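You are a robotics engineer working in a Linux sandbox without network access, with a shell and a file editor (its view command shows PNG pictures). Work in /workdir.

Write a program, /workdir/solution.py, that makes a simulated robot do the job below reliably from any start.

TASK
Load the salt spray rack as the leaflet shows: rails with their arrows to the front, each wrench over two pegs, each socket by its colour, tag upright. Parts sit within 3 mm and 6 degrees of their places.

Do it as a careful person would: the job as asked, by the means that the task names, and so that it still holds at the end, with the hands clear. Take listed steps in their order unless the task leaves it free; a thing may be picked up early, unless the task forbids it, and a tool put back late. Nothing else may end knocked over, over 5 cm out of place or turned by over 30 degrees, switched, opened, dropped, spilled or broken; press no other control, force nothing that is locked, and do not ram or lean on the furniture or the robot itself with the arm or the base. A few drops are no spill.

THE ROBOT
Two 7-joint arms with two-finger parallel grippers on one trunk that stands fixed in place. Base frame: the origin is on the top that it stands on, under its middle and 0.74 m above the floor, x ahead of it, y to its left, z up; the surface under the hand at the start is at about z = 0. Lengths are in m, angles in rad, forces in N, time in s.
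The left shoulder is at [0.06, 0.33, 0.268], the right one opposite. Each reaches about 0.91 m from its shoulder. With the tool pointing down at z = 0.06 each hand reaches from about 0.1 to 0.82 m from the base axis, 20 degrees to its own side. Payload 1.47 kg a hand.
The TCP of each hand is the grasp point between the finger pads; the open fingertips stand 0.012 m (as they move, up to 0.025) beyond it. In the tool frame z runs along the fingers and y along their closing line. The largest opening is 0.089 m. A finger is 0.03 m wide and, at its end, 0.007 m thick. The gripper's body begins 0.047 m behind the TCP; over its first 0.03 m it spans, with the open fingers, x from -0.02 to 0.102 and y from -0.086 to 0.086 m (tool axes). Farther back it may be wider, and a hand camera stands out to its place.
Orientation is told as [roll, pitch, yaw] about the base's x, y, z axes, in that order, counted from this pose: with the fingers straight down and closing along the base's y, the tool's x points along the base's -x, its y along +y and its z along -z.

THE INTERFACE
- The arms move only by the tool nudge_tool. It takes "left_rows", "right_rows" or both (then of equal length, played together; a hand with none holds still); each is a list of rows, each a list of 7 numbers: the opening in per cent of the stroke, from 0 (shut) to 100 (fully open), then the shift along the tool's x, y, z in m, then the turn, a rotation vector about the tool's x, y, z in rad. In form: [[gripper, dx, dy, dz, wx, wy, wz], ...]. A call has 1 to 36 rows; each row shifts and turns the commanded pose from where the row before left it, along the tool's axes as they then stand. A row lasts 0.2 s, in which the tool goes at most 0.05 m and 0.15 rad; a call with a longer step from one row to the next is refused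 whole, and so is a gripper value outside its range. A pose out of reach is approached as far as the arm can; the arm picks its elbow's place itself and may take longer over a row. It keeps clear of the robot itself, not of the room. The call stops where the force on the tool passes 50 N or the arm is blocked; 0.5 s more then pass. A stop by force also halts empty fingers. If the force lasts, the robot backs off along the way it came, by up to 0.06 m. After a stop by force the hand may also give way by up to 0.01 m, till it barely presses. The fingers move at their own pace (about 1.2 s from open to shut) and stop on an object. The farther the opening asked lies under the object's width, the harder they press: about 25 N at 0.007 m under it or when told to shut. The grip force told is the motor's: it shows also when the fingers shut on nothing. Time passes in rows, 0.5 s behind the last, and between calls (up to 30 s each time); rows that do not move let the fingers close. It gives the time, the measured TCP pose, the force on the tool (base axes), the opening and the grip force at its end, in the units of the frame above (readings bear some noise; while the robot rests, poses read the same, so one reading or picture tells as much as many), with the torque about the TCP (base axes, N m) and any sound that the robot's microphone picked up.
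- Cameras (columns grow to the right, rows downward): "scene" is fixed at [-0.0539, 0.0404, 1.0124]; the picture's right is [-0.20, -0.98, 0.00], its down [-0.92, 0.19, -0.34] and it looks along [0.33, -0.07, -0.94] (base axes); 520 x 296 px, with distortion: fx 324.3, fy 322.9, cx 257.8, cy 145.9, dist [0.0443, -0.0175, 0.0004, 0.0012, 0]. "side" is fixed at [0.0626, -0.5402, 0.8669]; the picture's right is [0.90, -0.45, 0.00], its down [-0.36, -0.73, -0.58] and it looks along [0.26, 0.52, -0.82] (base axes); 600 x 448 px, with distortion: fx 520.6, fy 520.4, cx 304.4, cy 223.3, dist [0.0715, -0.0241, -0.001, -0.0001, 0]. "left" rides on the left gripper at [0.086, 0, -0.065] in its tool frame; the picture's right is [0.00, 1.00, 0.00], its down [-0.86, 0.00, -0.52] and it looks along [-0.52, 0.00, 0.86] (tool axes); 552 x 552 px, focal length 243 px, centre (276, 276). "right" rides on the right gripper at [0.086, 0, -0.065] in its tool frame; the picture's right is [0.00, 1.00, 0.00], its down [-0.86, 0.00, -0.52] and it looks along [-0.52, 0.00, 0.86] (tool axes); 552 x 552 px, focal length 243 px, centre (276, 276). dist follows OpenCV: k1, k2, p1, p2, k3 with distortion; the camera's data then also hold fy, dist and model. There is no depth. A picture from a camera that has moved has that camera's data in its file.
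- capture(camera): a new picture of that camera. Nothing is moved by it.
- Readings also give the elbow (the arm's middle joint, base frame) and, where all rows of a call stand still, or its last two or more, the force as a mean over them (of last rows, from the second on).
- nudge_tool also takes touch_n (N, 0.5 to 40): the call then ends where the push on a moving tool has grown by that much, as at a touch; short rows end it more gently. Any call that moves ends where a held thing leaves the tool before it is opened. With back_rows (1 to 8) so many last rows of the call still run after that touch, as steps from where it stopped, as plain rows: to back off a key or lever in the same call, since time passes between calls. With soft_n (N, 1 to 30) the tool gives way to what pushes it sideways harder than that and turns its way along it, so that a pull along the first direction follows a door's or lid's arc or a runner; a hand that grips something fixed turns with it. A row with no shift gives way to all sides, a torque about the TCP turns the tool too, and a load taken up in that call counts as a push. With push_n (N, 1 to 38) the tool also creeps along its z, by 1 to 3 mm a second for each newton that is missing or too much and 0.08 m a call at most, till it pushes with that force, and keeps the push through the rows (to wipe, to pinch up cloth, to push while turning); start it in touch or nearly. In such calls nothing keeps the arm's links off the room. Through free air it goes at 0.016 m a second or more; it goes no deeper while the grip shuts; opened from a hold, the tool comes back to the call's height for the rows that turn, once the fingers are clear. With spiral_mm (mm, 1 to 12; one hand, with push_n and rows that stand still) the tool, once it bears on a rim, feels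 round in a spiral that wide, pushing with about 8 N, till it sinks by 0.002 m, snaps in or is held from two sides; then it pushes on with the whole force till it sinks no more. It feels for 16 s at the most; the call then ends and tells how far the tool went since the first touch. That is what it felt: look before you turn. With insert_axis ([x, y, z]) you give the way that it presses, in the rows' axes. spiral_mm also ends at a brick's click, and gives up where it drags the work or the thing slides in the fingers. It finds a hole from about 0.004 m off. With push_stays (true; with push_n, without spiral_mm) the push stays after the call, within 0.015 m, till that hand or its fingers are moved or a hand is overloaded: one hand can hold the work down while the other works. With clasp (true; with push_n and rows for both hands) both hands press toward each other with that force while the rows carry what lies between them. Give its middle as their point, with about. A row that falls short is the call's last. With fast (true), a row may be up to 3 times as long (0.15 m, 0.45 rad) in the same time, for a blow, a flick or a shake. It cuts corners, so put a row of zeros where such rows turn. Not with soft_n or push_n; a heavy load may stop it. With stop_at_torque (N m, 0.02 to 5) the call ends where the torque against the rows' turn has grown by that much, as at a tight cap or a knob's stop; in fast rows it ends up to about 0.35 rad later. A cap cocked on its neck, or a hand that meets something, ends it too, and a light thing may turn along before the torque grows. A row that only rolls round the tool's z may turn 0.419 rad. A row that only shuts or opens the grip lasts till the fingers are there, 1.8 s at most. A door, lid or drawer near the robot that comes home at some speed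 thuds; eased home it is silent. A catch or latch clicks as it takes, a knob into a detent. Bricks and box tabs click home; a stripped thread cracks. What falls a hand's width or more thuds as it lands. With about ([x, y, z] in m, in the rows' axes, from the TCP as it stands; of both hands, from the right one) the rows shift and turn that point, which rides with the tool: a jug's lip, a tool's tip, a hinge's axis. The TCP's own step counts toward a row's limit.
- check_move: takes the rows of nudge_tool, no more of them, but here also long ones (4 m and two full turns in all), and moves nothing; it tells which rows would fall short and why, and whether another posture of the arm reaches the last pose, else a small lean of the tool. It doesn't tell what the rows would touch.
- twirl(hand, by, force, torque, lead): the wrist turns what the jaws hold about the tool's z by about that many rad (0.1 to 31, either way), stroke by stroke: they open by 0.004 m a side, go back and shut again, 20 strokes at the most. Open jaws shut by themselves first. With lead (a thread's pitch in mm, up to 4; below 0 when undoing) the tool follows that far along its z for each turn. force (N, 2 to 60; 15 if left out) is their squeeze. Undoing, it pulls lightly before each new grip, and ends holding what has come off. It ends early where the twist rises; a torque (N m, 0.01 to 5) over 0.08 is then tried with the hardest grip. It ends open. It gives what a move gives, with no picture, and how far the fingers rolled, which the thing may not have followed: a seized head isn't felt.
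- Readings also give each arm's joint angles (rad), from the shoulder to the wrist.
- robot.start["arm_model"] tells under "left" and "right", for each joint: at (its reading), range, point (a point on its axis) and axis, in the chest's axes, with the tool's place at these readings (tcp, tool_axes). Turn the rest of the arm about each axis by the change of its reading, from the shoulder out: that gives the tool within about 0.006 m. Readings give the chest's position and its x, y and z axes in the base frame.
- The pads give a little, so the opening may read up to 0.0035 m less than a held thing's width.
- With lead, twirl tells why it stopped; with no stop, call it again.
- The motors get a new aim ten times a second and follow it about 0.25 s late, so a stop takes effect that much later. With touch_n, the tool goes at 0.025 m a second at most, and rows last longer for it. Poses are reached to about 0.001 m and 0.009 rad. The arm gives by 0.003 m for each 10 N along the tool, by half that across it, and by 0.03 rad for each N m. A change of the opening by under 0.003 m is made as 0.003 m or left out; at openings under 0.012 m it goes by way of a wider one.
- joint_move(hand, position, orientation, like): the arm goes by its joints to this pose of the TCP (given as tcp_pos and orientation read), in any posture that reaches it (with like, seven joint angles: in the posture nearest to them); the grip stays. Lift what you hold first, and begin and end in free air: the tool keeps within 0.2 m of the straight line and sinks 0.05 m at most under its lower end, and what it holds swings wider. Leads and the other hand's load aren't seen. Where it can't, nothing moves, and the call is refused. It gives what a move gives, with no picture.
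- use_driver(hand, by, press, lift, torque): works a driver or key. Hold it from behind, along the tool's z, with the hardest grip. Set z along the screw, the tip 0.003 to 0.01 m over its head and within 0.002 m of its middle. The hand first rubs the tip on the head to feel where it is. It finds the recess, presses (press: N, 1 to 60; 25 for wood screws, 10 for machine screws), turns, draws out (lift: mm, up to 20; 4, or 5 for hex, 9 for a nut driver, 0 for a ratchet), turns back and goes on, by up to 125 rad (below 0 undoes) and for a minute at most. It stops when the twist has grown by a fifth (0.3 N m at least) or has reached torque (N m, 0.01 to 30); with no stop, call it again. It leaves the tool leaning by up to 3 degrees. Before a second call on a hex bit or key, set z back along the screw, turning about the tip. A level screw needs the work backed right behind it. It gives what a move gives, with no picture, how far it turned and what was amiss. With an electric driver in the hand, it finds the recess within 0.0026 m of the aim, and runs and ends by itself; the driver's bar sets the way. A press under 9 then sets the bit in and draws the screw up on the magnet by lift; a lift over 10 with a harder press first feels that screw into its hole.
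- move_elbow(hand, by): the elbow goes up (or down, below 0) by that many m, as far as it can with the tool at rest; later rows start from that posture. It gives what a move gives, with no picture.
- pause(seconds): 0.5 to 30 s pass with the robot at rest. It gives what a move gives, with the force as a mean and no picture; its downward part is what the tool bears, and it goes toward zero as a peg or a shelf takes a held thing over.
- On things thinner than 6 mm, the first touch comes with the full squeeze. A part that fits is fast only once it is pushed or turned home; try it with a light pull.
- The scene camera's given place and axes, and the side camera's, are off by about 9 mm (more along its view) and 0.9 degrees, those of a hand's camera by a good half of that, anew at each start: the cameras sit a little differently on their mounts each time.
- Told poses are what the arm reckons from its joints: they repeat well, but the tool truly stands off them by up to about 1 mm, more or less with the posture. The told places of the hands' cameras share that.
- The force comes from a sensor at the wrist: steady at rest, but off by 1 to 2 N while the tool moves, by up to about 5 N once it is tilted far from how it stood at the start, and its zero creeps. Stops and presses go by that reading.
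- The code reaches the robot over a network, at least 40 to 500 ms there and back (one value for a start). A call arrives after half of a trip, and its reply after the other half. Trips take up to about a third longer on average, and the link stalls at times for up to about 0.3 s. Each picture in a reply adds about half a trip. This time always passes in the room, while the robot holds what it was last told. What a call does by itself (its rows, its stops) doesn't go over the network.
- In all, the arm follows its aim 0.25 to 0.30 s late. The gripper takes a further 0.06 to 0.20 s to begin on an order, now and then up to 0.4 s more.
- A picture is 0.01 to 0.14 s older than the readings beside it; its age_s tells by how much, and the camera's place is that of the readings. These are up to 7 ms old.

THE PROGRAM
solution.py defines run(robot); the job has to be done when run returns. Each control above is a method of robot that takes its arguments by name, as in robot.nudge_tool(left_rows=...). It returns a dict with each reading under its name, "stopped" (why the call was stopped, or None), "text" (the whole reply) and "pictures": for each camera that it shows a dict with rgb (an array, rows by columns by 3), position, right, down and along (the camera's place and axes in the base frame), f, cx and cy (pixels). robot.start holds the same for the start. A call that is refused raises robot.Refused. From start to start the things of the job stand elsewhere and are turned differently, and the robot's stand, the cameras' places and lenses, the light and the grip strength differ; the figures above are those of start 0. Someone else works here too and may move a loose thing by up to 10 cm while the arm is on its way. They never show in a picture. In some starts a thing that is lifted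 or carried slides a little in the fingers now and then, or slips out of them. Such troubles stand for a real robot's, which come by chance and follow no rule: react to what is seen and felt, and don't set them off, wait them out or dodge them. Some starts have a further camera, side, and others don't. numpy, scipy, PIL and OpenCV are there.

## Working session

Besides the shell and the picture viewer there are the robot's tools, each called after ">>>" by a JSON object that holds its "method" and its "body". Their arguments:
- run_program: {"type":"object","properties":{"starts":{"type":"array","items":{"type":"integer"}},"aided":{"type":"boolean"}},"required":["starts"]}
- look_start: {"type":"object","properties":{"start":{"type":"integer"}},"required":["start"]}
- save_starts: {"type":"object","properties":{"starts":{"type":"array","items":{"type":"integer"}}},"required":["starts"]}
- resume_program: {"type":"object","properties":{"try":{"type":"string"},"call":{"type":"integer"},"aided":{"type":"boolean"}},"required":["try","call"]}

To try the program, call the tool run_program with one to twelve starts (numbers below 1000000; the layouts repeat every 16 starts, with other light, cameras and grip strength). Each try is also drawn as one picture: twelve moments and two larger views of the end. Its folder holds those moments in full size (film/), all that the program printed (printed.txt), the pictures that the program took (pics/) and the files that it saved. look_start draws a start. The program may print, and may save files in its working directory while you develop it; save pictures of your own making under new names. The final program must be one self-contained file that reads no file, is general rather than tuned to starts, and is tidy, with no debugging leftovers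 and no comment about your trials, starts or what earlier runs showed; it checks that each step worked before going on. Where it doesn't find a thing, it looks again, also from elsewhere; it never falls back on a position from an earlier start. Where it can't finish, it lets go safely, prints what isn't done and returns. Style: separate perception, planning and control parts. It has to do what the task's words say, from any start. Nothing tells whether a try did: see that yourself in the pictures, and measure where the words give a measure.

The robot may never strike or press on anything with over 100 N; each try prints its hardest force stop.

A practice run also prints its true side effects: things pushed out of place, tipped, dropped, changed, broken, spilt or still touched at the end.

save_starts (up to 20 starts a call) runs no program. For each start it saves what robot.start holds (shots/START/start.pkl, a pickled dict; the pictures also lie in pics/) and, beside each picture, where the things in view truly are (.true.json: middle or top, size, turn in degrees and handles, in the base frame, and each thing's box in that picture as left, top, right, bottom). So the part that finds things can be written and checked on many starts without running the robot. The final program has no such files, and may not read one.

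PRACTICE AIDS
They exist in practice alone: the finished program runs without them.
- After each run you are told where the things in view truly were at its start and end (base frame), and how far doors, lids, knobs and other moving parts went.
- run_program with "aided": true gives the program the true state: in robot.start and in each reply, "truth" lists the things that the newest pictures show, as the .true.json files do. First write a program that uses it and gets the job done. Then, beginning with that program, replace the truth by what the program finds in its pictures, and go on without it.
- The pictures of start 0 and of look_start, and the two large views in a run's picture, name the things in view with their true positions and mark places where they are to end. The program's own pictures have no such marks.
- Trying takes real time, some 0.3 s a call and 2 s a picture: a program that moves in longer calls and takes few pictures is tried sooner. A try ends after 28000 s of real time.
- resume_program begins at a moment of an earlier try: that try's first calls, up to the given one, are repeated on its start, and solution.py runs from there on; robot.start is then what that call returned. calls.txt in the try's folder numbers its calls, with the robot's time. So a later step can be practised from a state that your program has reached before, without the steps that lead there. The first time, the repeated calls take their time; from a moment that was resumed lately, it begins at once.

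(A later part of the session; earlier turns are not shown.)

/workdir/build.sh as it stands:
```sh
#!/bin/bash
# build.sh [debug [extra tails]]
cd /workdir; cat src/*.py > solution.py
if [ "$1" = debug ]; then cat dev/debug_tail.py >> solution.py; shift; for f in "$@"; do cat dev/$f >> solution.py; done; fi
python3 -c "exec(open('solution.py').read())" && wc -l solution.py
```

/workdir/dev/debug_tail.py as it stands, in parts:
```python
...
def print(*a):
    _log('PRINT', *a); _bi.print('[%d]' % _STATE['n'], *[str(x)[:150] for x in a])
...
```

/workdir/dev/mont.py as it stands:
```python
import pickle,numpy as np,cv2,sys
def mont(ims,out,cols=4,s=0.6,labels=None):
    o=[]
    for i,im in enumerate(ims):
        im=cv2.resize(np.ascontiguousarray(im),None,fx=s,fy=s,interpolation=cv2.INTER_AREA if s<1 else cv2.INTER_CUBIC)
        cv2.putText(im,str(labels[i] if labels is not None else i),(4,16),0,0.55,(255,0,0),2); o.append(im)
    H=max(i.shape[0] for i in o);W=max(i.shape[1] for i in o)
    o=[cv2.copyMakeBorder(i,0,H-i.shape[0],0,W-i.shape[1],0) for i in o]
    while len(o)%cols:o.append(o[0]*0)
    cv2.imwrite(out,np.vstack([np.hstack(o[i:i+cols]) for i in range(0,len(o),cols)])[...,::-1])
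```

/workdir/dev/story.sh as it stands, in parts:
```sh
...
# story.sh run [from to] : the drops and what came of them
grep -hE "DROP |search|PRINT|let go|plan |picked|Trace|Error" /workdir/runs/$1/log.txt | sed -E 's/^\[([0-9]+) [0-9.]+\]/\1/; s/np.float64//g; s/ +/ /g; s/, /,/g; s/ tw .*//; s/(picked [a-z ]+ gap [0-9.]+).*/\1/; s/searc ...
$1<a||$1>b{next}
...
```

>>> {"method": "run_program", "body": {"starts": [159,160,165,171]}}

```text
start 159: the program ran to its end; ended at 828 s after 327 calls; force stops 0; side effects: none; picture: runs/043_start159/film.png
truly, at the start (base frame, m): rack base middle [0.36, 0.037, 0.017], turned 90.0 degrees; peg rail middle [0.401, 0.212, 0.018], turned -91.0 degrees; peg rail middle [0.402, 0.296, 0.018], turned -76.0 degrees; silver ring wrench middle [0.33, -0.228, 0.017], turned 6.0 degrees; silver test socket middle [0.224, 0.277, 0.019], turned -79.0 degrees; black ring wrench middle [0.321, -0.149, 0.017], turned 6.0 degrees; black test socket middle [0.284, 0.217, 0.019], turned -71.0 degrees; gold ring wrench middle [0.334, -0.268, 0.017], turned 6.0 degrees; gold test socket middle [0.226, 0.22, 0.019], turned -141.0 degrees; blue ring wrench middle [0.325, -0.188, 0.017], turned 6.0 degrees; blue test socket middle [0.291, 0.271, 0.019], turned -97.0 degrees; collector tube middle [0.441, 0.46, 0.038], turned 67.0 degrees; fog funnel middle [0.089, 0.095, 0.023], turned 162.0 degrees; batch tag middle [0.41, 0.382, 0.029], turned -101.0 degrees; wrench rest middle [0.327, -0.208, 0.007], turned -84.0 degrees; immersion heater middle [0.403, -0.4, 0.08], turned -90.0 degrees
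truly, at the end (base frame, m): rack base middle [0.36, 0.037, 0.017], turned 90.0 degrees; peg rail middle [0.395, -0.038, 0.032], turned 75.0 degrees; peg rail middle [0.396, 0.112, 0.032], turned 106.0 degrees; silver ring wrench middle [0.33, -0.228, 0.017], turned 6.0 degrees; silver test socket middle [0.275, -0.075, 0.033], turned -94.0 degrees; black ring wrench middle [0.321, -0.149, 0.017], turned 6.0 degrees; black test socket middle [0.275, -0.026, 0.033], turned -22.0 degrees; gold ring wrench middle [0.378, 0.037, 0.04], turned 90.0 degrees; gold test socket middle [0.274, 0.022, 0.033], turned -146.0 degrees; blue ring wrench middle [0.343, 0.036, 0.04], turned 90.0 degrees; blue test socket middle [0.275, 0.07, 0.033], turned -159.0 degrees; collector tube middle [0.441, 0.46, 0.038], turned 67.0 degrees; fog funnel middle [0.089, 0.095, 0.023], turned 162.0 degrees; batch tag middle [0.41, 0.382, 0.029], turned -101.0 degrees; stem thermometer middle [0.287, -0.4, 0.069], turned -90.0 degrees; air pipe middle [0.345, -0.4, 0.077], turned -90.0 degrees
[131] Trying again: DROPPED silver socket.
[186] Trying again: DROPPED black socket.
[234] Trying again: the part has slipped out of the left hand.
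[288] Trying again: DROPPED blue socket.
[327] The rack is loaded.

start 160: the program ran to its end; ended at 990 s after 348 calls; force stops 0; side effects: none; picture: runs/043_start160/film.png
truly, at the start (base frame, m): rack base middle [0.229, -0.024, 0.017], turned -179.0 degrees; peg rail middle [0.336, 0.132, 0.018], turned -92.0 degrees; peg rail middle [0.341, 0.196, 0.018], turned -104.0 degrees; silver ring wrench middle [0.339, -0.339, 0.017], turned -2.0 degrees; silver test socket middle [0.055, 0.114, 0.019], turned -63.0 degrees; black ring wrench middle [0.342, -0.259, 0.017], turned -2.0 degrees; black test socket middle [0.227, 0.13, 0.019], turned -79.0 degrees; gold ring wrench middle [0.337, -0.379, 0.017], turned -2.0 degrees; gold test socket middle [0.148, 0.152, 0.019], turned -110.0 degrees; blue ring wrench middle [0.341, -0.299, 0.017], turned -2.0 degrees; blue test socket middle [0.197, 0.223, 0.019], turned -86.0 degrees; collector tube middle [-0.008, 0.149, 0.038], turned 13.0 degrees; fog funnel middle [0.176, 0.334, 0.023], turned -152.0 degrees; batch tag middle [0.4, 0.287, 0.029], turned -77.0 degrees; immersion heater middle [0.353, -0.5, 0.08], turned -90.0 degrees; wrench rest middle [0.34, -0.319, 0.007], turned -92.0 degrees
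truly, at the end (base frame, m): rack base middle [0.229, -0.024, 0.017], turned -179.0 degrees; peg rail middle [0.153, 0.011, 0.032], turned -163.0 degrees; peg rail middle [0.303, 0.012, 0.032], turned 165.0 degrees; silver ring wrench middle [0.339, -0.339, 0.017], turned -2.0 degrees; silver test socket middle [0.342, -0.108, 0.033], turned -65.0 degrees; black ring wrench middle [0.342, -0.259, 0.017], turned -2.0 degrees; black test socket middle [0.295, -0.109, 0.033], turned -56.0 degrees; gold ring wrench middle [0.228, -0.006, 0.04], turned -179.0 degrees; gold test socket middle [0.247, -0.109, 0.033], turned 1.0 degrees; blue ring wrench middle [0.229, -0.04, 0.04], turned -180.0 degrees; blue test socket middle [0.199, -0.109, 0.033], turned -3.0 degrees; collector tube middle [-0.008, 0.149, 0.038], turned 13.0 degrees; fog funnel middle [0.176, 0.334, 0.023], turned -152.0 degrees; batch tag middle [0.4, 0.287, 0.029], turned -77.0 degrees; stem thermometer middle [0.237, -0.5, 0.069], turned -90.0 degrees; immersion heater middle [0.353, -0.5, 0.08], turned -90.0 degrees
[145] Trying again: DROPPED silver socket.
[200] Trying again: DROPPED black socket.
[254] Trying again: DROPPED gold socket.
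[307] Trying again: DROPPED blue socket.
[348] The rack is loaded.

start 165: the program ran to its end; ended at 1065 s after 424 calls; force stops 0; side effects: none; picture: runs/043_start165/film.png
truly, at the start (base frame, m): rack base middle [0.246, -0.094, 0.017], turned 1.0 degrees; peg rail middle [0.429, 0.075, 0.018], turned -100.0 degrees; peg rail middle [0.366, 0.142, 0.018], turned -79.0 degrees; silver ring wrench middle [0.345, -0.352, 0.017], turned 4.0 degrees; silver test socket middle [0.231, 0.082, 0.019], turned 5.0 degrees; black ring wrench middle [0.34, -0.272, 0.017], turned 4.0 degrees; black test socket middle [0.433, -0.036, 0.019], turned -108.0 degrees; gold ring wrench middle [0.347, -0.392, 0.017], turned 4.0 degrees; gold test socket middle [0.312, 0.084, 0.019], turned -35.0 degrees; blue ring wrench middle [0.342, -0.312, 0.017], turned 4.0 degrees; blue test socket middle [0.447, 0.018, 0.019], turned -120.0 degrees; collector tube middle [0.285, 0.263, 0.038], turned 34.0 degrees; fog funnel middle [0.115, 0.153, 0.023], turned -93.0 degrees; batch tag middle [0.546, 0.219, 0.029], turned -116.0 degrees; stem thermometer middle [0.337, -0.55, 0.069], turned -90.0 degrees; immersion heater middle [0.453, -0.55, 0.08], turned -90.0 degrees
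truly, at the end (base frame, m): rack base middle [0.246, -0.094, 0.017], turned 1.0 degrees; peg rail middle [0.323, -0.128, 0.032], turned 17.0 degrees; peg rail middle [0.173, -0.132, 0.032], turned -15.0 degrees; silver ring wrench middle [0.345, -0.352, 0.017], turned 4.0 degrees; silver test socket middle [0.133, -0.012, 0.033], turned 61.0 degrees; black ring wrench middle [0.34, -0.272, 0.017], turned 4.0 degrees; black test socket middle [0.181, -0.011, 0.033], turned -6.0 degrees; gold ring wrench middle [0.248, -0.112, 0.04], turned 2.0 degrees; gold test socket middle [0.229, -0.01, 0.033], turned 57.0 degrees; blue ring wrench middle [0.246, -0.077, 0.04], turned 2.0 degrees; blue test socket middle [0.277, -0.008, 0.033], turned 175.0 degrees; collector tube middle [0.285, 0.263, 0.038], turned 34.0 degrees; fog funnel middle [0.115, 0.153, 0.023], turned -93.0 degrees; batch tag middle [0.546, 0.219, 0.029], turned -116.0 degrees; stem thermometer middle [0.337, -0.55, 0.069], turned -90.0 degrees; air pipe middle [0.395, -0.55, 0.077], turned -90.0 degrees
[86] Trying again: the part has slipped out of the right hand.
[155] Trying again: DROPPED silver socket.
[180] Trying again: the part has slipped out of the left hand.
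[235] Trying again: DROPPED black socket.
[259] Trying again: the part has slipped out of the left hand.
[313] Trying again: DROPPED gold socket.
[366] Trying again: DROPPED blue socket.
[424] The rack is loaded.

start 171: the program ran to its end; ended at 961 s after 356 calls; force stops 0; side effects: none; picture: runs/043_start171/film.png
truly, at the start (base frame, m): rack base middle [0.415, 0.003, 0.017], turned -88.0 degrees; peg rail middle [0.445, 0.2, 0.018], turned -92.0 degrees; peg rail middle [0.475, 0.261, 0.018], turned -89.0 degrees; silver ring wrench middle [0.447, -0.275, 0.017], turned 18.0 degrees; silver test socket middle [0.201, 0.232, 0.019], turned -92.0 degrees; black ring wrench middle [0.423, -0.199, 0.017], turned 18.0 degrees; black test socket middle [0.335, 0.195, 0.019], turned -88.0 degrees; gold ring wrench middle [0.459, -0.313, 0.017], turned 18.0 degrees; gold test socket middle [0.284, 0.252, 0.019], turned 78.0 degrees; blue ring wrench middle [0.435, -0.237, 0.017], turned 18.0 degrees; blue test socket middle [0.338, 0.242, 0.019], turned -78.0 degrees; collector tube middle [0.514, 0.331, 0.038], turned 94.0 degrees; fog funnel middle [0.142, 0.06, 0.023], turned -158.0 degrees; batch tag middle [0.436, 0.348, 0.029], turned -103.0 degrees; wrench rest middle [0.441, -0.256, 0.007], turned -72.0 degrees; immersion heater middle [0.453, -0.45, 0.08], turned -90.0 degrees
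truly, at the end (base frame, m): rack base middle [0.415, 0.003, 0.017], turned -88.0 degrees; peg rail middle [0.377, 0.077, 0.032], turned -104.0 degrees; peg rail middle [0.383, -0.074, 0.032], turned -72.0 degrees; silver ring wrench middle [0.447, -0.275, 0.017], turned 18.0 degrees; silver test socket middle [0.496, 0.119, 0.033], turned -144.0 degrees; black ring wrench middle [0.423, -0.199, 0.017], turned 18.0 degrees; black test socket middle [0.498, 0.07, 0.033], turned -148.0 degrees; gold ring wrench middle [0.398, 0.003, 0.04], turned -88.0 degrees; gold test socket middle [0.5, 0.022, 0.033], turned 33.0 degrees; blue ring wrench middle [0.432, 0.004, 0.04], turned -88.0 degrees; blue test socket middle [0.502, -0.026, 0.033], turned -141.0 degrees; collector tube middle [0.514, 0.331, 0.038], turned 94.0 degrees; fog funnel middle [0.142, 0.06, 0.023], turned -158.0 degrees; batch tag middle [0.436, 0.348, 0.029], turned -103.0 degrees; stem thermometer middle [0.337, -0.45, 0.069], turned -90.0 degrees; air pipe middle [0.395, -0.45, 0.077], turned -90.0 degrees
[136] Trying again: DROPPED silver socket.
[189] Trying again: DROPPED black socket.
[242] Trying again: DROPPED gold socket.
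[315] Trying again: DROPPED blue socket.
[356] The rack is loaded.
```

```bash
cd /workdir; for d in runs/043_*; do echo $d; grep "DROP \|search \[('[a-z]* socket\|STOPPED" $d/log.txt | sed "s/np.float64//; s/search \[//" | cut -c1-110 | awk '/DROP/{print; k=0; next} {k++; if(k<=1||k>2) print}'; done; ./build.sh; awk 'length>120' solution.py; cp solution.py clean_044.py; rm -rf src_v10; cp -r src src_v10; diff clean_039.py solution.py | grep -c '^[<>]'; sed -n '/def finds_on_labels/,/def read_features/p' solution.py
```

```text
runs/043_start159
[128 283.2] DROP silver socket [21. 67. 14.] 40 [292.  58.  14.]
[141 308.8] ('silver socket', ([290, 55, 33], [-0.01, 0.01, 1.0], 'F', (0.6)))]
[169 391.6] ('silver socket', ([275, -75, 33], [-0.0, 0.01, 1.0], 'F', (0.64)))]
[183 431.4] DROP black socket [-46.  67.  14.] 19 [293.  -9.  13.]
[196 457.0] ('black socket', ([294, -11, 34], [-0.0, -0.0, 1.0], 'R', (0.7)))]
[224 536.1] ('black socket', ([275, -27, 33], [0.0, 0.0, 1.0], 'R', (0.7)))]
[234 561.7] STOPPED nudge_tool stopped in row 7 (left hand): the held thing left the tool; the commanded pose 
[244 577.2] ('gold socket', ([137, 224, 12], [-0.67, -0.74, 0.02], 'R', (0.68)))]
[248 604.8] ('gold socket', ([138, 224, 12], [-0.65, -0.75, 0.06], 'R', (0.66)))]
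[273 684.4] ('gold socket', ([275, 22, 33], [-0.01, -0.0, 1.0], 'R', (0.74)))]
[285 713.1] DROP blue socket [ 4. 63. 14.] 31 [297.  41.  14.]
[298 738.9] ('blue socket', ([302, 42, 33], [-0.0, -0.0, 1.0], 'R', (0.77)))]
[326 816.9] ('blue socket', ([276, 70, 33], [-0.0, -0.0, 1.0], 'R', (0.75)))]
runs/043_start160
[123 289.5] ('silver socket', ([55, 114, 19], [0.02, 0.01, 1.0], 'R', (0.52)))]
[142 353.6] DROP silver socket [10. 60. 14.] 13 [221. -84.  13.]
[155 379.5] ('silver socket', ([224, -86, 33], [-0.03, -0.02, 1.0], 'R', (0.56)))]
[185 476.9] ('silver socket', ([342, -108, 33], [-0.01, -0.01, 1.0], 'R', (0.53)))]
[197 514.6] DROP black socket [-44.  56.  14.] 29 [273. -79.  13.]
[210 540.6] ('black socket', ([275, -78, 32], [-0.01, 0.0, 1.0], 'R', (0.56)))]
[239 642.5] ('black socket', ([295, -109, 33], [-0.0, -0.0, 1.0], 'R', (0.53)))]
[251 682.6] DROP gold socket [24. 57. 14.] 14 [205. -81.  13.]
[264 708.5] ('gold socket', ([206, -85, 33], [-0.02, -0.0, 1.0], 'R', (0.62)))]
[292 801.4] ('gold socket', ([247, -109, 33], [0.0, -0.0, 1.0], 'R', (0.64)))]
[304 839.2] DROP blue socket [-42.  65.  14.] 23 [272. -88.  13.]
[317 864.8] ('blue socket', ([273, -86, 33], [0.0, -0.0, 1.0], 'R', (0.66)))]
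[347 971.8] ('blue socket', ([199, -109, 33], [-0.01, 0.0, 1.0], 'R', (0.62)))]
runs/043_start165
[86 188.0] STOPPED nudge_tool stopped in row 5 (right hand): the held thing left the tool; the commanded pose 
[152 312.4] DROP silver socket [-39.  58.  14.] 44 [207. -37.  14.]
[165 334.8] ('silver socket', ([206, -37, 33], [0.01, -0.0, 1.0], 'F', (0.72)))]
[180 399.3] STOPPED nudge_tool stopped in row 5 (left hand): the held thing left the tool; the commanded pose 
[190 418.4] ('silver socket', ([205, -37, 34], [0.01, 0.0, 1.0], 'R', (0.62)))]
[194 437.4] ('silver socket', ([205, -37, 33], [0.01, -0.0, 1.0], 'R', (0.55)))]
[220 508.3] ('silver socket', ([133, -13, 33], [0.0, 0.0, 1.0], 'R', (0.67)))]
[232 549.4] DROP black socket [-40.  65.  14.] 26 [205. -31.  14.]
[245 571.8] ('black socket', ([206, -30, 35], [0.0, 0.0, 1.0], 'R', (0.75)))]
[259 620.8] STOPPED nudge_tool stopped in row 5 (left hand): the held thing left the tool; the commanded pose 
[269 639.9] ('black socket', ([205, -29, 34], [0.0, 0.0, 1.0], 'R', (0.75)))]
[273 655.2] ('black socket', ([205, -29, 34], [0.0, 0.0, 1.0], 'R', (0.75)))]
[298 710.9] ('black socket', ([181, -11, 34], [0.0, -0.0, 1.0], 'R', (0.78)))]
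[310 740.3] DROP gold socket [-84.  65.  14.] 31 [161. -32.  14.]
[323 763.1] ('gold socket', ([162, -32, 34], [0.0, 0.0, 1.0], 'R', (0.77)))]
[351 839.9] ('gold socket', ([229, -10, 33], [0.01, 0.0, 1.0], 'R', (0.76)))]
[363 869.6] DROP blue socket [-68.  67.  14.] 45 [177. -30.  14.]
[376 892.7] ('blue socket', ([-17, 60, 55], [0.34, 0.94, 0.01], 'R', (0.46)))]
[395 944.9] ('blue socket', ([190, -49, 34], [0.21, -0.49, 0.84], 'F', (0.53)))]
[399 979.2] ('blue socket', ([190, -45, 35], [0.25, -0.68, 0.69], 'F', (0.68)))]
[423 1054.4] ('blue socket', ([277, -7, 33], [0.0, -0.0, 1.0], 'R', (0.84)))]
runs/043_start171
[133 292.9] DROP silver socket [-98.  61.  14.] 13 [473. 102.  14.]
[146 317.8] ('silver socket', ([473, 101, 34], [-0.02, 0.03, 1.0], 'F', (0.57)))]
[174 407.0] ('silver socket', ([496, 117, 33], [-0.01, -0.0, 1.0], 'R', (0.56)))]
[186 439.9] DROP black socket [-14.  60.  14.] 37 [475.  18.  14.]
[199 462.6] ('black socket', ([475, 20, 34], [0.0, -0.01, 1.0], 'R', (0.69)))]
[227 555.9] ('black socket', ([498, 69, 33], [-0.0, -0.0, 1.0], 'R', (0.64)))]
[239 593.5] DROP gold socket [-94.  67.  14.] 27 [478.  99.  14.]
[252 617.6] ('gold socket', ([481, 98, 34], [0.01, -0.01, 1.0], 'F', (0.74)))]
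[272 734.4] ('gold socket', ([462, 118, 33], [0.02, -0.01, 1.0], 'F', (0.77)))]
[276 751.0] ('gold socket', ([462, 117, 33], [0.0, -0.0, 1.0], 'R', (0.71)))]
[300 807.5] ('gold socket', ([500, 21, 33], [0.0, -0.0, 1.0], 'R', (0.74)))]
[312 837.1] DROP blue socket [-44.  62.  14.] 19 [475.  48.  14.]
[325 861.4] ('blue socket', ([475, 47, 33], [0.0, -0.0, 1.0], 'F', (0.73)))]
[355 949.1] ('blue socket', ([502, -27, 33], [0.0, 0.0, 1.0], 'R', (0.71)))]
2159 solution.py
51
    def finds_on_labels(self, views, rack, known):
        """Its fits on the rack's labels, where the masks of the other searches would hide it.

        Labels and pegs can pass for a part, so only very good fits count until searches have failed.
        """
        kind, masked = self.kind, [body for body in known if body is not rack]
        labels = apply(rack.pose, np.array([np.mean(SOCKET_PEGS, 0)[0], LABEL_Y, PLATE]) * MM)
        mosaic = Mosaic([view.without(masked) for view in views], around(labels, 0.11), 2.5 * MM)
        ways = [kind.way(rest @ change) for rest in kind.rests([PLATE * MM]) for change in kind.lookalikes(False)[::2]]
        return [find for find in self.finds(mosaic, ways, [RESTING, FALLEN], known)
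                if find.credit > 0.56 - 0.04 * self.misses and borne(find.body, known)
                and min(body.clearance(find.body.skin).min() for body in known) > -2.5 * MM]

    def read_features(self, views, blockers, fallen=False):
```

>>> {"method": "run_program", "body": {"starts": [174,175,176,177,178,179]}}

```text
start 174: the program ran to its end; ended at 610 s after 311 calls; force stops 0; side effects: none; picture: runs/044_start174/film.png
truly, at the start (base frame, m): rack base middle [0.301, -0.006, 0.017], turned -92.0 degrees; peg rail middle [0.438, 0.199, 0.018], turned -90.0 degrees; peg rail middle [0.4, 0.24, 0.018], turned -90.0 degrees; silver ring wrench middle [0.283, -0.288, 0.017], turned -6.0 degrees; silver test socket middle [0.12, 0.158, 0.019], turned -163.0 degrees; black ring wrench middle [0.292, -0.209, 0.017], turned -6.0 degrees; black test socket middle [0.274, 0.171, 0.019], turned -134.0 degrees; gold ring wrench middle [0.279, -0.328, 0.017], turned -6.0 degrees; gold test socket middle [0.224, 0.18, 0.019], turned -102.0 degrees; blue ring wrench middle [0.288, -0.249, 0.017], turned -6.0 degrees; blue test socket middle [0.229, 0.249, 0.019], turned -60.0 degrees; collector tube middle [0.581, 0.258, 0.038], turned 48.0 degrees; fog funnel middle [0.281, 0.433, 0.023], turned 88.0 degrees; batch tag middle [0.39, 0.325, 0.029], turned -92.0 degrees; leaflet middle [0.543, -0.058, 0.133], turned -91.0 degrees; tag holder middle [0.39, 0.325, 0.009], turned -92.0 degrees
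truly, at the end (base frame, m): rack base middle [0.301, -0.006, 0.017], turned -92.0 degrees; peg rail middle [0.263, -0.08, 0.032], turned -76.0 degrees; peg rail middle [0.268, 0.07, 0.032], turned -108.0 degrees; silver ring wrench middle [0.213, -0.004, 0.041], turned -92.0 degrees; silver test socket middle [0.39, 0.103, 0.033], turned -152.0 degrees; black ring wrench middle [0.249, -0.005, 0.04], turned -92.0 degrees; black test socket middle [0.388, 0.054, 0.033], turned -152.0 degrees; gold ring wrench middle [0.283, -0.005, 0.04], turned -92.0 degrees; gold test socket middle [0.387, 0.006, 0.033], turned -91.0 degrees; blue ring wrench middle [0.318, -0.008, 0.04], turned -92.0 degrees; blue test socket middle [0.385, -0.042, 0.033], turned -92.0 degrees; collector tube middle [0.376, -0.107, 0.052], turned 47.0 degrees; fog funnel middle [0.375, -0.108, 0.096], turned 87.0 degrees; batch tag middle [0.325, 0.107, 0.037], turned -92.0 degrees; stem thermometer middle [0.287, -0.45, 0.069], turned -90.0 degrees; air pipe middle [0.345, -0.45, 0.077], turned -90.0 degrees
The rack is loaded.

start 175: the program ran to its end; ended at 602 s after 311 calls; force stops 0; side effects: none; picture: runs/044_start175/film.png
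truly, at the start (base frame, m): rack base middle [0.36, 0.037, 0.017], turned 90.0 degrees; peg rail middle [0.401, 0.212, 0.018], turned -91.0 degrees; peg rail middle [0.402, 0.296, 0.018], turned -76.0 degrees; silver ring wrench middle [0.33, -0.228, 0.017], turned 6.0 degrees; silver test socket middle [0.224, 0.277, 0.019], turned -79.0 degrees; black ring wrench middle [0.321, -0.149, 0.017], turned 6.0 degrees; black test socket middle [0.284, 0.217, 0.019], turned -71.0 degrees; gold ring wrench middle [0.334, -0.268, 0.017], turned 6.0 degrees; gold test socket middle [0.226, 0.22, 0.019], turned -141.0 degrees; blue ring wrench middle [0.325, -0.188, 0.017], turned 6.0 degrees; blue test socket middle [0.291, 0.271, 0.019], turned -97.0 degrees; collector tube middle [0.441, 0.46, 0.038], turned 67.0 degrees; fog funnel middle [0.089, 0.095, 0.023], turned 162.0 degrees; batch tag middle [0.41, 0.382, 0.029], turned -101.0 degrees; leaflet middle [0.596, 0.053, 0.133], turned -91.0 degrees; wrench rest middle [0.327, -0.208, 0.007], turned -84.0 degrees
truly, at the end (base frame, m): rack base middle [0.36, 0.037, 0.017], turned 90.0 degrees; peg rail middle [0.395, -0.038, 0.032], turned 74.0 degrees; peg rail middle [0.396, 0.112, 0.032], turned 106.0 degrees; silver ring wrench middle [0.447, 0.037, 0.041], turned 90.0 degrees; silver test socket middle [0.275, -0.075, 0.033], turned -97.0 degrees; black ring wrench middle [0.413, 0.036, 0.04], turned 90.0 degrees; black test socket middle [0.275, -0.027, 0.033], turned -82.0 degrees; gold ring wrench middle [0.378, 0.037, 0.04], turned 90.0 degrees; gold test socket middle [0.275, 0.021, 0.033], turned -150.0 degrees; blue ring wrench middle [0.343, 0.037, 0.04], turned 90.0 degrees; blue test socket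 middle [0.275, 0.069, 0.033], turned -85.0 degrees; collector tube middle [0.281, 0.135, 0.052], turned 111.0 degrees; fog funnel middle [0.281, 0.135, 0.096], turned 163.0 degrees; batch tag middle [0.34, -0.075, 0.037], turned -90.0 degrees; stem thermometer middle [0.287, -0.4, 0.069], turned -90.0 degrees; air pipe middle [0.345, -0.4, 0.077], turned -90.0 degrees
The rack is loaded.

start 176: the program ran to its end; ended at 688 s after 325 calls; force stops 0; side effects: none; picture: runs/044_start176/film.png
truly, at the start (base frame, m): rack base middle [0.229, -0.024, 0.017], turned -179.0 degrees; peg rail middle [0.336, 0.132, 0.018], turned -92.0 degrees; peg rail middle [0.341, 0.196, 0.018], turned -104.0 degrees; silver ring wrench middle [0.339, -0.339, 0.017], turned -2.0 degrees; silver test socket middle [0.055, 0.114, 0.019], turned -63.0 degrees; black ring wrench middle [0.342, -0.259, 0.017], turned -2.0 degrees; black test socket middle [0.227, 0.13, 0.019], turned -79.0 degrees; gold ring wrench middle [0.337, -0.379, 0.017], turned -2.0 degrees; gold test socket middle [0.148, 0.152, 0.019], turned -110.0 degrees; blue ring wrench middle [0.341, -0.299, 0.017], turned -2.0 degrees; blue test socket middle [0.197, 0.223, 0.019], turned -86.0 degrees; collector tube middle [-0.008, 0.149, 0.038], turned 13.0 degrees; fog funnel middle [0.176, 0.334, 0.023], turned -152.0 degrees; batch tag middle [0.4, 0.287, 0.029], turned -77.0 degrees; leaflet middle [0.557, -0.006, 0.133], turned -88.0 degrees; tag holder middle [0.4, 0.287, 0.009], turned -77.0 degrees
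truly, at the end (base frame, m): rack base middle [0.229, -0.023, 0.017], turned -179.0 degrees; peg rail middle [0.153, 0.011, 0.032], turned -163.0 degrees; peg rail middle [0.303, 0.013, 0.032], turned 165.0 degrees; silver ring wrench middle [0.227, 0.064, 0.041], turned -179.0 degrees; silver test socket middle [0.342, -0.106, 0.033], turned -59.0 degrees; black ring wrench middle [0.227, 0.029, 0.04], turned -179.0 degrees; black test socket middle [0.295, -0.108, 0.033], turned -51.0 degrees; gold ring wrench middle [0.229, -0.005, 0.04], turned -179.0 degrees; gold test socket middle [0.247, -0.108, 0.033], turned -120.0 degrees; blue ring wrench middle [0.228, -0.041, 0.04], turned -179.0 degrees; blue test socket middle [0.199, -0.109, 0.033], turned -65.0 degrees; collector tube middle [0.132, -0.103, 0.052], turned 72.0 degrees; fog funnel middle [0.132, -0.103, 0.096], turned -166.0 degrees; batch tag middle [0.341, -0.041, 0.037], turned 1.0 degrees; stem thermometer middle [0.237, -0.5, 0.069], turned -90.0 degrees; immersion heater middle [0.353, -0.5, 0.08], turned -90.0 degrees
The rack is loaded.

start 177: the program ran to its end; ended at 625 s after 319 calls; force stops 0; side effects: none; picture: runs/044_start177/film.png
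truly, at the start (base frame, m): rack base middle [0.297, -0.105, 0.017], turned 10.0 degrees; peg rail middle [0.453, 0.068, 0.018], turned -95.0 degrees; peg rail middle [0.454, 0.151, 0.018], turned -97.0 degrees; silver ring wrench middle [0.271, -0.384, 0.017], turned 21.0 degrees; silver test socket middle [0.175, 0.1, 0.019], turned -81.0 degrees; black ring wrench middle [0.242, -0.309, 0.017], turned 21.0 degrees; black test socket middle [0.334, 0.088, 0.019], turned -98.0 degrees; gold ring wrench middle [0.286, -0.421, 0.017], turned 21.0 degrees; gold test socket middle [0.245, 0.078, 0.019], turned 45.0 degrees; blue ring wrench middle [0.257, -0.347, 0.017], turned 21.0 degrees; blue test socket middle [0.248, 0.134, 0.019], turned -65.0 degrees; collector tube middle [0.393, 0.311, 0.038], turned 99.0 degrees; fog funnel middle [0.215, 0.278, 0.023], turned -31.0 degrees; batch tag middle [0.463, 0.23, 0.029], turned -87.0 degrees; stem thermometer middle [0.337, -0.55, 0.069], turned -90.0 degrees; immersion heater middle [0.453, -0.55, 0.08], turned -90.0 degrees
truly, at the end (base frame, m): rack base middle [0.297, -0.105, 0.017], turned 10.0 degrees; peg rail middle [0.229, -0.154, 0.032], turned -6.0 degrees; peg rail middle [0.377, -0.127, 0.032], turned 26.0 degrees; silver ring wrench middle [0.313, -0.191, 0.041], turned 10.0 degrees; silver test socket middle [0.172, -0.041, 0.033], turned -50.0 degrees; black ring wrench middle [0.307, -0.157, 0.04], turned 10.0 degrees; black test socket middle [0.218, -0.033, 0.033], turned -103.0 degrees; gold ring wrench middle [0.3, -0.123, 0.04], turned 10.0 degrees; gold test socket middle [0.267, -0.024, 0.033], turned 14.0 degrees; blue ring wrench middle [0.295, -0.088, 0.04], turned 11.0 degrees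; blue test socket middle [0.314, -0.015, 0.033], turned -54.0 degrees; collector tube middle [0.38, -0.011, 0.052], turned 94.0 degrees; fog funnel middle [0.381, -0.012, 0.096], turned -36.0 degrees; batch tag middle [0.182, -0.106, 0.037], turned -170.0 degrees; stem thermometer middle [0.337, -0.55, 0.069], turned -90.0 degrees; air pipe middle [0.395, -0.55, 0.077], turned -90.0 degrees
Trying again: the rail is no longer where it was.
The rack is loaded.

start 178: the program ran to its end; ended at 984 s after 471 calls; force stops 0; side effects: none; picture: runs/044_start178/film.png
truly, at the start (base frame, m): rack base middle [0.315, 0.02, 0.017], turned -2.0 degrees; peg rail middle [0.469, 0.186, 0.018], turned -87.0 degrees; peg rail middle [0.452, 0.253, 0.018], turned -93.0 degrees; silver ring wrench middle [0.471, -0.28, 0.017], turned 18.0 degrees; silver test socket middle [0.296, 0.296, 0.019], turned -89.0 degrees; black ring wrench middle [0.446, -0.204, 0.017], turned 18.0 degrees; black test socket middle [0.34, 0.185, 0.019], turned -107.0 degrees; gold ring wrench middle [0.483, -0.318, 0.017], turned 18.0 degrees; gold test socket middle [0.279, 0.191, 0.019], turned -119.0 degrees; blue ring wrench middle [0.459, -0.242, 0.017], turned 18.0 degrees; blue test socket middle [0.344, 0.242, 0.019], turned -104.0 degrees; collector tube middle [0.523, 0.433, 0.038], turned -21.0 degrees; fog funnel middle [0.207, 0.279, 0.023], turned -21.0 degrees; batch tag middle [0.433, 0.341, 0.029], turned -79.0 degrees; wrench rest middle [0.465, -0.261, 0.007], turned -72.0 degrees; stem thermometer middle [0.337, -0.45, 0.069], turned -90.0 degrees
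truly, at the end (base frame, m): rack base middle [0.315, 0.02, 0.017], turned -2.0 degrees; peg rail middle [0.239, -0.013, 0.032], turned -18.0 degrees; peg rail middle [0.388, -0.019, 0.032], turned 14.0 degrees; silver ring wrench middle [0.311, -0.068, 0.041], turned -2.0 degrees; silver test socket middle [0.206, 0.11, 0.033], turned -130.0 degrees; black ring wrench middle [0.314, -0.034, 0.04], turned -3.0 degrees; black test socket middle [0.255, 0.108, 0.033], turned -121.0 degrees; gold ring wrench middle [0.315, 0.001, 0.04], turned -3.0 degrees; gold test socket middle [0.303, 0.106, 0.033], turned -115.0 degrees; blue ring wrench middle [0.317, 0.037, 0.04], turned -2.0 degrees; blue test socket middle [0.351, 0.104, 0.033], turned -128.0 degrees; collector tube middle [0.417, 0.094, 0.052], turned -53.0 degrees; fog funnel middle [0.417, 0.094, 0.096], turned -24.0 degrees; batch tag middle [0.203, 0.045, 0.037], turned -2.0 degrees; stem thermometer middle [0.337, -0.45, 0.069], turned -90.0 degrees; air pipe middle [0.395, -0.45, 0.077], turned -90.0 degrees
Trying again: the rail is no longer where it was.
Trying again: the part has slipped out of the right hand.
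Trying again: the part has slipped out of the left hand.
The rack is loaded.

start 179: the program ran to its end; ended at 683 s after 342 calls; force stops 0; side effects: none; picture: runs/044_start179/film.png
truly, at the start (base frame, m): rack base middle [0.301, -0.053, 0.017], turned -91.0 degrees; peg rail middle [0.336, 0.12, 0.018], turned -95.0 degrees; peg rail middle [0.406, 0.211, 0.018], turned -89.0 degrees; silver ring wrench middle [0.266, -0.33, 0.017], turned 12.0 degrees; silver test socket middle [0.158, 0.189, 0.019], turned -107.0 degrees; black ring wrench middle [0.249, -0.252, 0.017], turned 12.0 degrees; black test socket middle [0.149, 0.057, 0.019], turned -82.0 degrees; gold ring wrench middle [0.275, -0.369, 0.017], turned 12.0 degrees; gold test socket middle [0.221, 0.189, 0.019], turned -107.0 degrees; blue ring wrench middle [0.257, -0.291, 0.017], turned 12.0 degrees; blue test socket middle [0.223, 0.128, 0.019], turned -112.0 degrees; collector tube middle [0.09, 0.157, 0.038], turned -93.0 degrees; fog funnel middle [0.489, 0.374, 0.023], turned 177.0 degrees; batch tag middle [0.451, 0.271, 0.029], turned -108.0 degrees; leaflet middle [0.615, 0.073, 0.133], turned -90.0 degrees; tag holder middle [0.451, 0.271, 0.009], turned -108.0 degrees
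truly, at the end (base frame, m): rack base middle [0.3, -0.052, 0.017], turned -91.0 degrees; peg rail middle [0.263, -0.127, 0.032], turned -75.0 degrees; peg rail middle [0.266, 0.023, 0.032], turned -107.0 degrees; silver ring wrench middle [0.212, -0.052, 0.041], turned -91.0 degrees; silver test socket middle [0.387, 0.058, 0.033], turned -96.0 degrees; black ring wrench middle [0.248, -0.052, 0.04], turned -91.0 degrees; black test socket middle [0.386, 0.01, 0.033], turned -90.0 degrees; gold ring wrench middle [0.283, -0.052, 0.04], turned -91.0 degrees; gold test socket middle [0.386, -0.038, 0.033], turned -154.0 degrees; blue ring wrench middle [0.318, -0.053, 0.04], turned -91.0 degrees; blue test socket middle [0.384, -0.086, 0.033], turned -90.0 degrees; collector tube middle [0.377, -0.152, 0.052], turned -92.0 degrees; fog funnel middle [0.377, -0.153, 0.096], turned 177.0 degrees; batch tag middle [0.322, 0.06, 0.037], turned -91.0 degrees; stem thermometer middle [0.287, -0.5, 0.069], turned -90.0 degrees; air pipe middle [0.345, -0.5, 0.077], turned -90.0 degrees
Trying again: the silver wrench is not as it was in the hand.
The rack is loaded.
```

```bash
cd /workdir/dev; cat > ends044.txt <<'EOF'
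174; .301 -.006 -92; .263 -.08 .032 -76; .268 .07 .032 -108; .213 -.004 .041 -92; .39 .103 .033 0; .249 -.005 .04 -92; .388 .054 .033 0; .283 -.005 .04 -92; .387 .006 .033 0; .318 -.008 .04 -92; .385 -.042 .033 0; .376 -.107 .052 0; .375 -.108 .096 0; .325 .107 .037 -92
175; .36 .037 90; .395 -.038 .032 74; .396 .112 .032 106; .447 .037 .041 90; .275 -.075 .033 0; .413 .036 .04 90; .275 -.027 .033 0; .378 .037 .04 90; .275 .021 .033 0; .343 .037 .04 90; .275 .069 .033 0; .281 .135 .052 0; .281 .135 .096 0; .34 -.075 .037 -90
176; .229 -.023 -179; .153 .011 .032 -163; .303 .013 .032 165; .227 .064 .041 -179; .342 -.106 .033 0; .227 .029 .04 -179; .295 -.108 .033 0; .229 -.005 .04 -179; .247 -.108 .033 0; .228 -.041 .04 -179; .199 -.109 .033 0; .132 -.103 .052 0; .132 -.103 .096 0; .341 -.041 .037 1
177; .297 -.105 10; .229 -.154 .032 -6; .377 -.127 .032 26; .313 -.191 .041 10; .172 -.041 .033 0; .307 -.157 .04 10; .218 -.033 .033 0; .3 -.123 .04 10; .267 -.024 .033 0; .295 -.088 .04 11; .314 -.015 .033 0; .38 -.011 .052 0; .381 -.012 .096 0; .182 -.106 .037 -170
178; .315 .02 -2; .239 -.013 .032 -18; .388 -.019 .032 14; .311 -.068 .041 -2; .206 .11 .033 0; .314 -.034 .04 -3; .255 .108 .033 0; .315 .001 .04 -3; .303 .106 .033 0; .317 .037 .04 -2; .351 .104 .033 0; .417 .094 .052 0; .417 .094 .096 0; .203 .045 .037 -2
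179; .3 -.052 -91; .263 -.127 .032 -75; .266 .023 .032 -107; .212 -.052 .041 -91; .387 .058 .033 0; .248 -.052 .04 -91; .386 .01 .033 0; .283 -.052 .04 -91; .386 -.038 .033 0; .318 -.053 .04 -91; .384 -.086 .033 0; .377 -.152 .052 0; .377 -.153 .096 0; .322 .06 .037 -91
EOF
export OMP_NUM_THREADS=1; python3 final_meas.py ends044.txt; python3 endv.py 044; cmp ../solution.py clean_044.py && echo same; ls /workdir; cat final_meas.py endv.py
```

```text
174 worst offset 1.4 mm (blue wrench), turn 0.1 deg (rail), height 0.7 mm (silver wrench)
175 worst offset 1.3 mm (tag), turn 0.1 deg (rail), height 0.7 mm (silver wrench)
176 worst offset 1.6 mm (tag), turn 0.1 deg (rail), height 0.7 mm (silver wrench)
177 worst offset 1.5 mm (funnel), turn 1.0 deg (blue wrench), height 0.7 mm (silver wrench)
178 worst offset 1.4 mm (blue wrench), turn 1.0 deg (gold wrench), height 0.7 mm (silver wrench)
179 worst offset 1.5 mm (silver wrench), turn 0.1 deg (rail), height 0.7 mm (silver wrench)
build.sh
clean_025.py
clean_028.py
clean_029.py
clean_034.py
clean_039.py
clean_044.py
dev
pics
runs
shots
solution.py
src
src_v10
src_v2
src_v3
src_v4
src_v5
src_v6
src_v7
src_v8
src_v9
start0
tab.py
tab2.py
v
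import sys, numpy as np
# one line per try: start; rack x y yaw; rail1 x y z yaw; rail2; silver wr; silver so; black wr; black so; gold wr; gold so; blue wr; blue so; tube; funnel; tag
c = np.cos(np.radians(15.9))
W = dict(blue=54.7, gold=18.25, black=-18.2, silver=-54.6)
S = dict(silver=0, black=1, gold=2, blue=3)
names = ['rail', 'rail'] + [f'{k} {t}' for k in ('silver', 'black', 'gold', 'blue') for t in ('wrench', 'socket')] + ['tube', 'funnel', 'tag']
for line in open(sys.argv[1]):
    if not line.strip(): continue
    p = [[float(v) for v in s.split()] for s in line.split(';')]
    start, rack = int(p[0][0]), p[1]
    a = np.radians(rack[2]); R = np.array([[np.cos(a), np.sin(a)], [-np.sin(a), np.cos(a)]])
    worst = (0, ''); wa = (0, ''); wz = (0, '')
    for n, q in zip(names, p[2:]):
        xy = R @ (np.array(q[:2]) - rack[:2]) * 1000
        yaw = (q[3] - rack[2] + 180) % 360 - 180
        if n == 'rail':
            s = np.sign(xy[0]); t = (75.2 * s, -35.55); da = yaw - 15.9 * s; z = .032
        elif 'wrench' in n:
            t = (0, -35.55 + W[n.split()[0]] * c); da = yaw; z = .0403
        elif 'socket' in n:
            t = (-112 + 48 * S[n.split()[0]], 85.2); da = 0; z = .033
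        elif n == 'tag':
            t = (-113.3, 20.1); da = (yaw + 90) % 180 - 90; z = .037
        else:
            t = (98.2, 78.3); da = 0; z = .052 if n == 'tube' else .096
        d = np.linalg.norm(xy - t)
        worst = max(worst, (d, n)); wa = max(wa, (abs(da), n)); wz = max(wz, (abs(q[2] - z) * 1000, n))
    print(start, 'worst offset %.1f mm (%s), turn %.1f deg (%s), height %.1f mm (%s)' % (*worst, *wa, *wz))
import glob,cv2,numpy as np,os,sys
from mont import mont
ds=sorted(glob.glob('/workdir/runs/%s_start*'%sys.argv[1])); ims=[]
for d in ds:
    fs=sorted(glob.glob(d+'/pics/*.png'),key=lambda f:int(os.path.basename(f).split('_')[0]))
    ims.append(cv2.imread(fs[-2])[0:350,80:470,::-1])
mont(ims,'/workdir/v/a.png',3,1.45,[d[-3:] for d in ds])cmp: clean_044.py: No such file or directory
```

View /workdir/v/a.png

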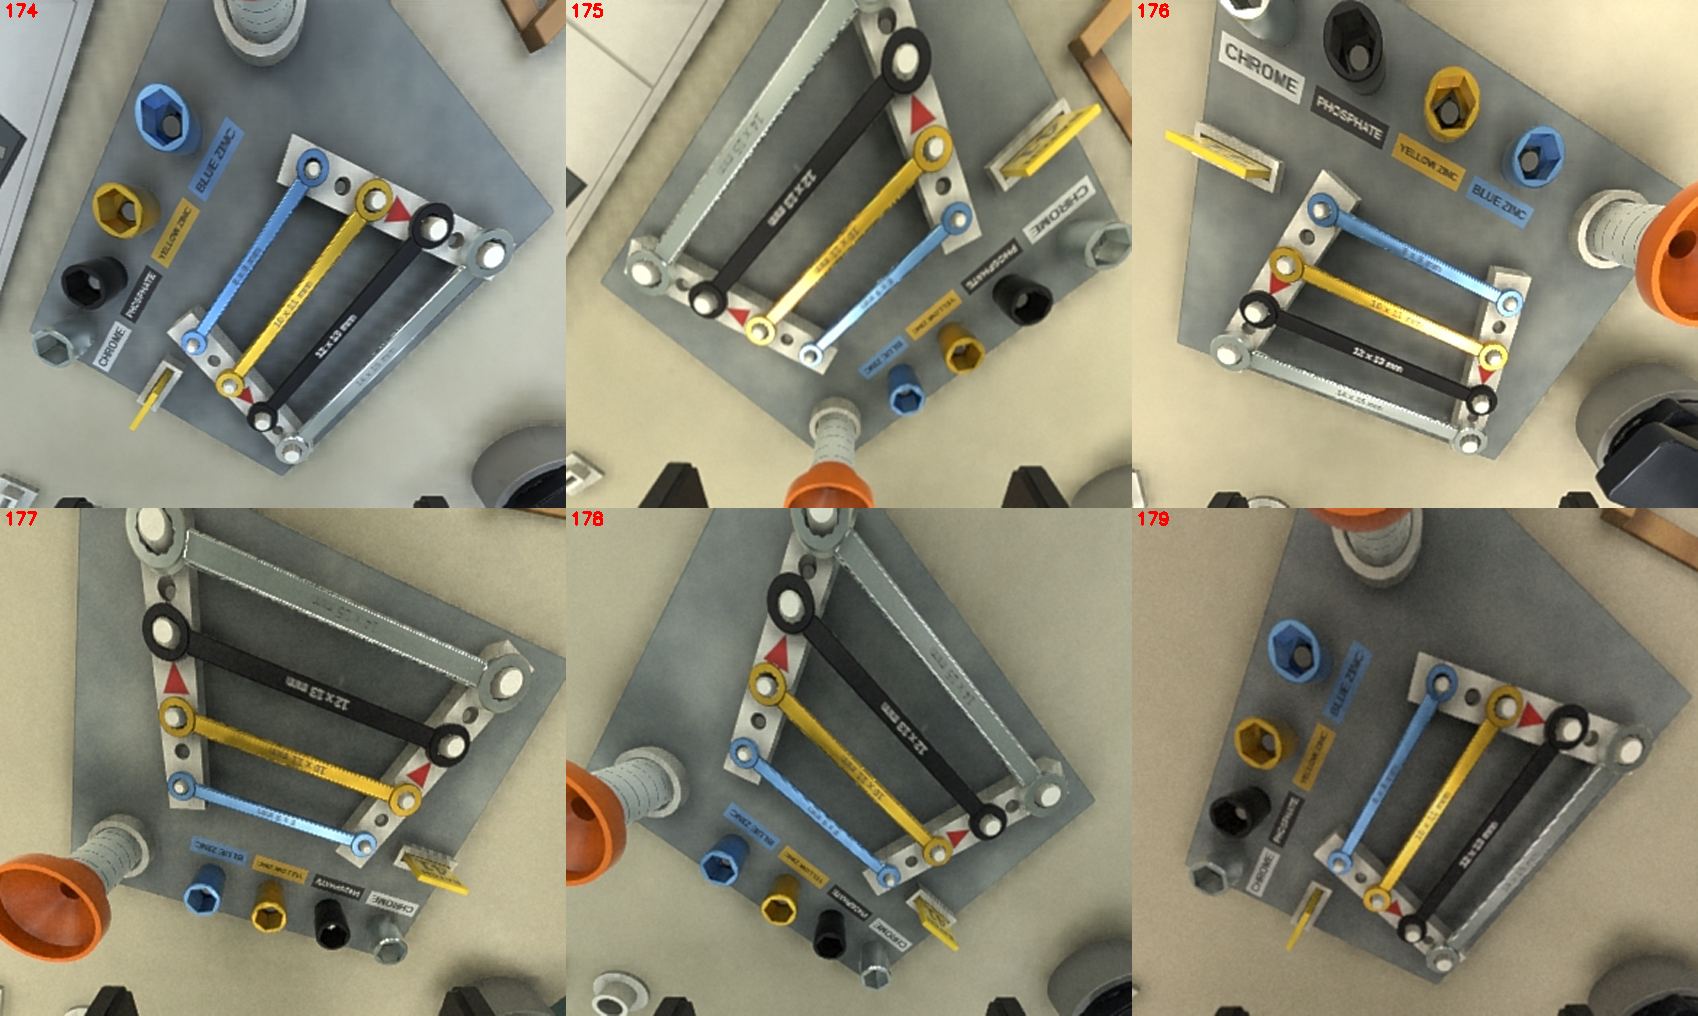

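```bash
cd /workdir; cmp solution.py clean_044.py && echo same; wc solution.py; ls runs | tail -8; ls runs/044_start178/film
```

```text
same
  2159  13278 109089 solution.py
043_start165
043_start171
044_start174
044_start175
044_start176
044_start177
044_start178
044_start179
00_0s.png
01_25s.png
02_87s.png
03_115s.png
04_149s.png
05_222s.png
06_281s.png
07_417s.png
08_525s.png
09_651s.png
10_904s.png
11_984s.png
```

```bash
cd /workdir/dev; cat > cmpfilm.py <<'EOF'
import glob,cv2,sys
from mont import mont
ims=[];names=[]
for s in sys.argv[2:]:
    d=f'/workdir/runs/{sys.argv[1]}_start{s}'
    for k in ('01','11'):
        f=glob.glob(d+f'/film/{k}_*.png')[0]
        ims.append(cv2.imread(f)[:,:,::-1]); names.append(f'{s} {k}')
print(ims[0].shape)
mont(ims,'/workdir/v/b.png',2,1.0,names)
EOF
python3 cmpfilm.py 044 177 178 179
```

```text
(400, 640, 3)
```

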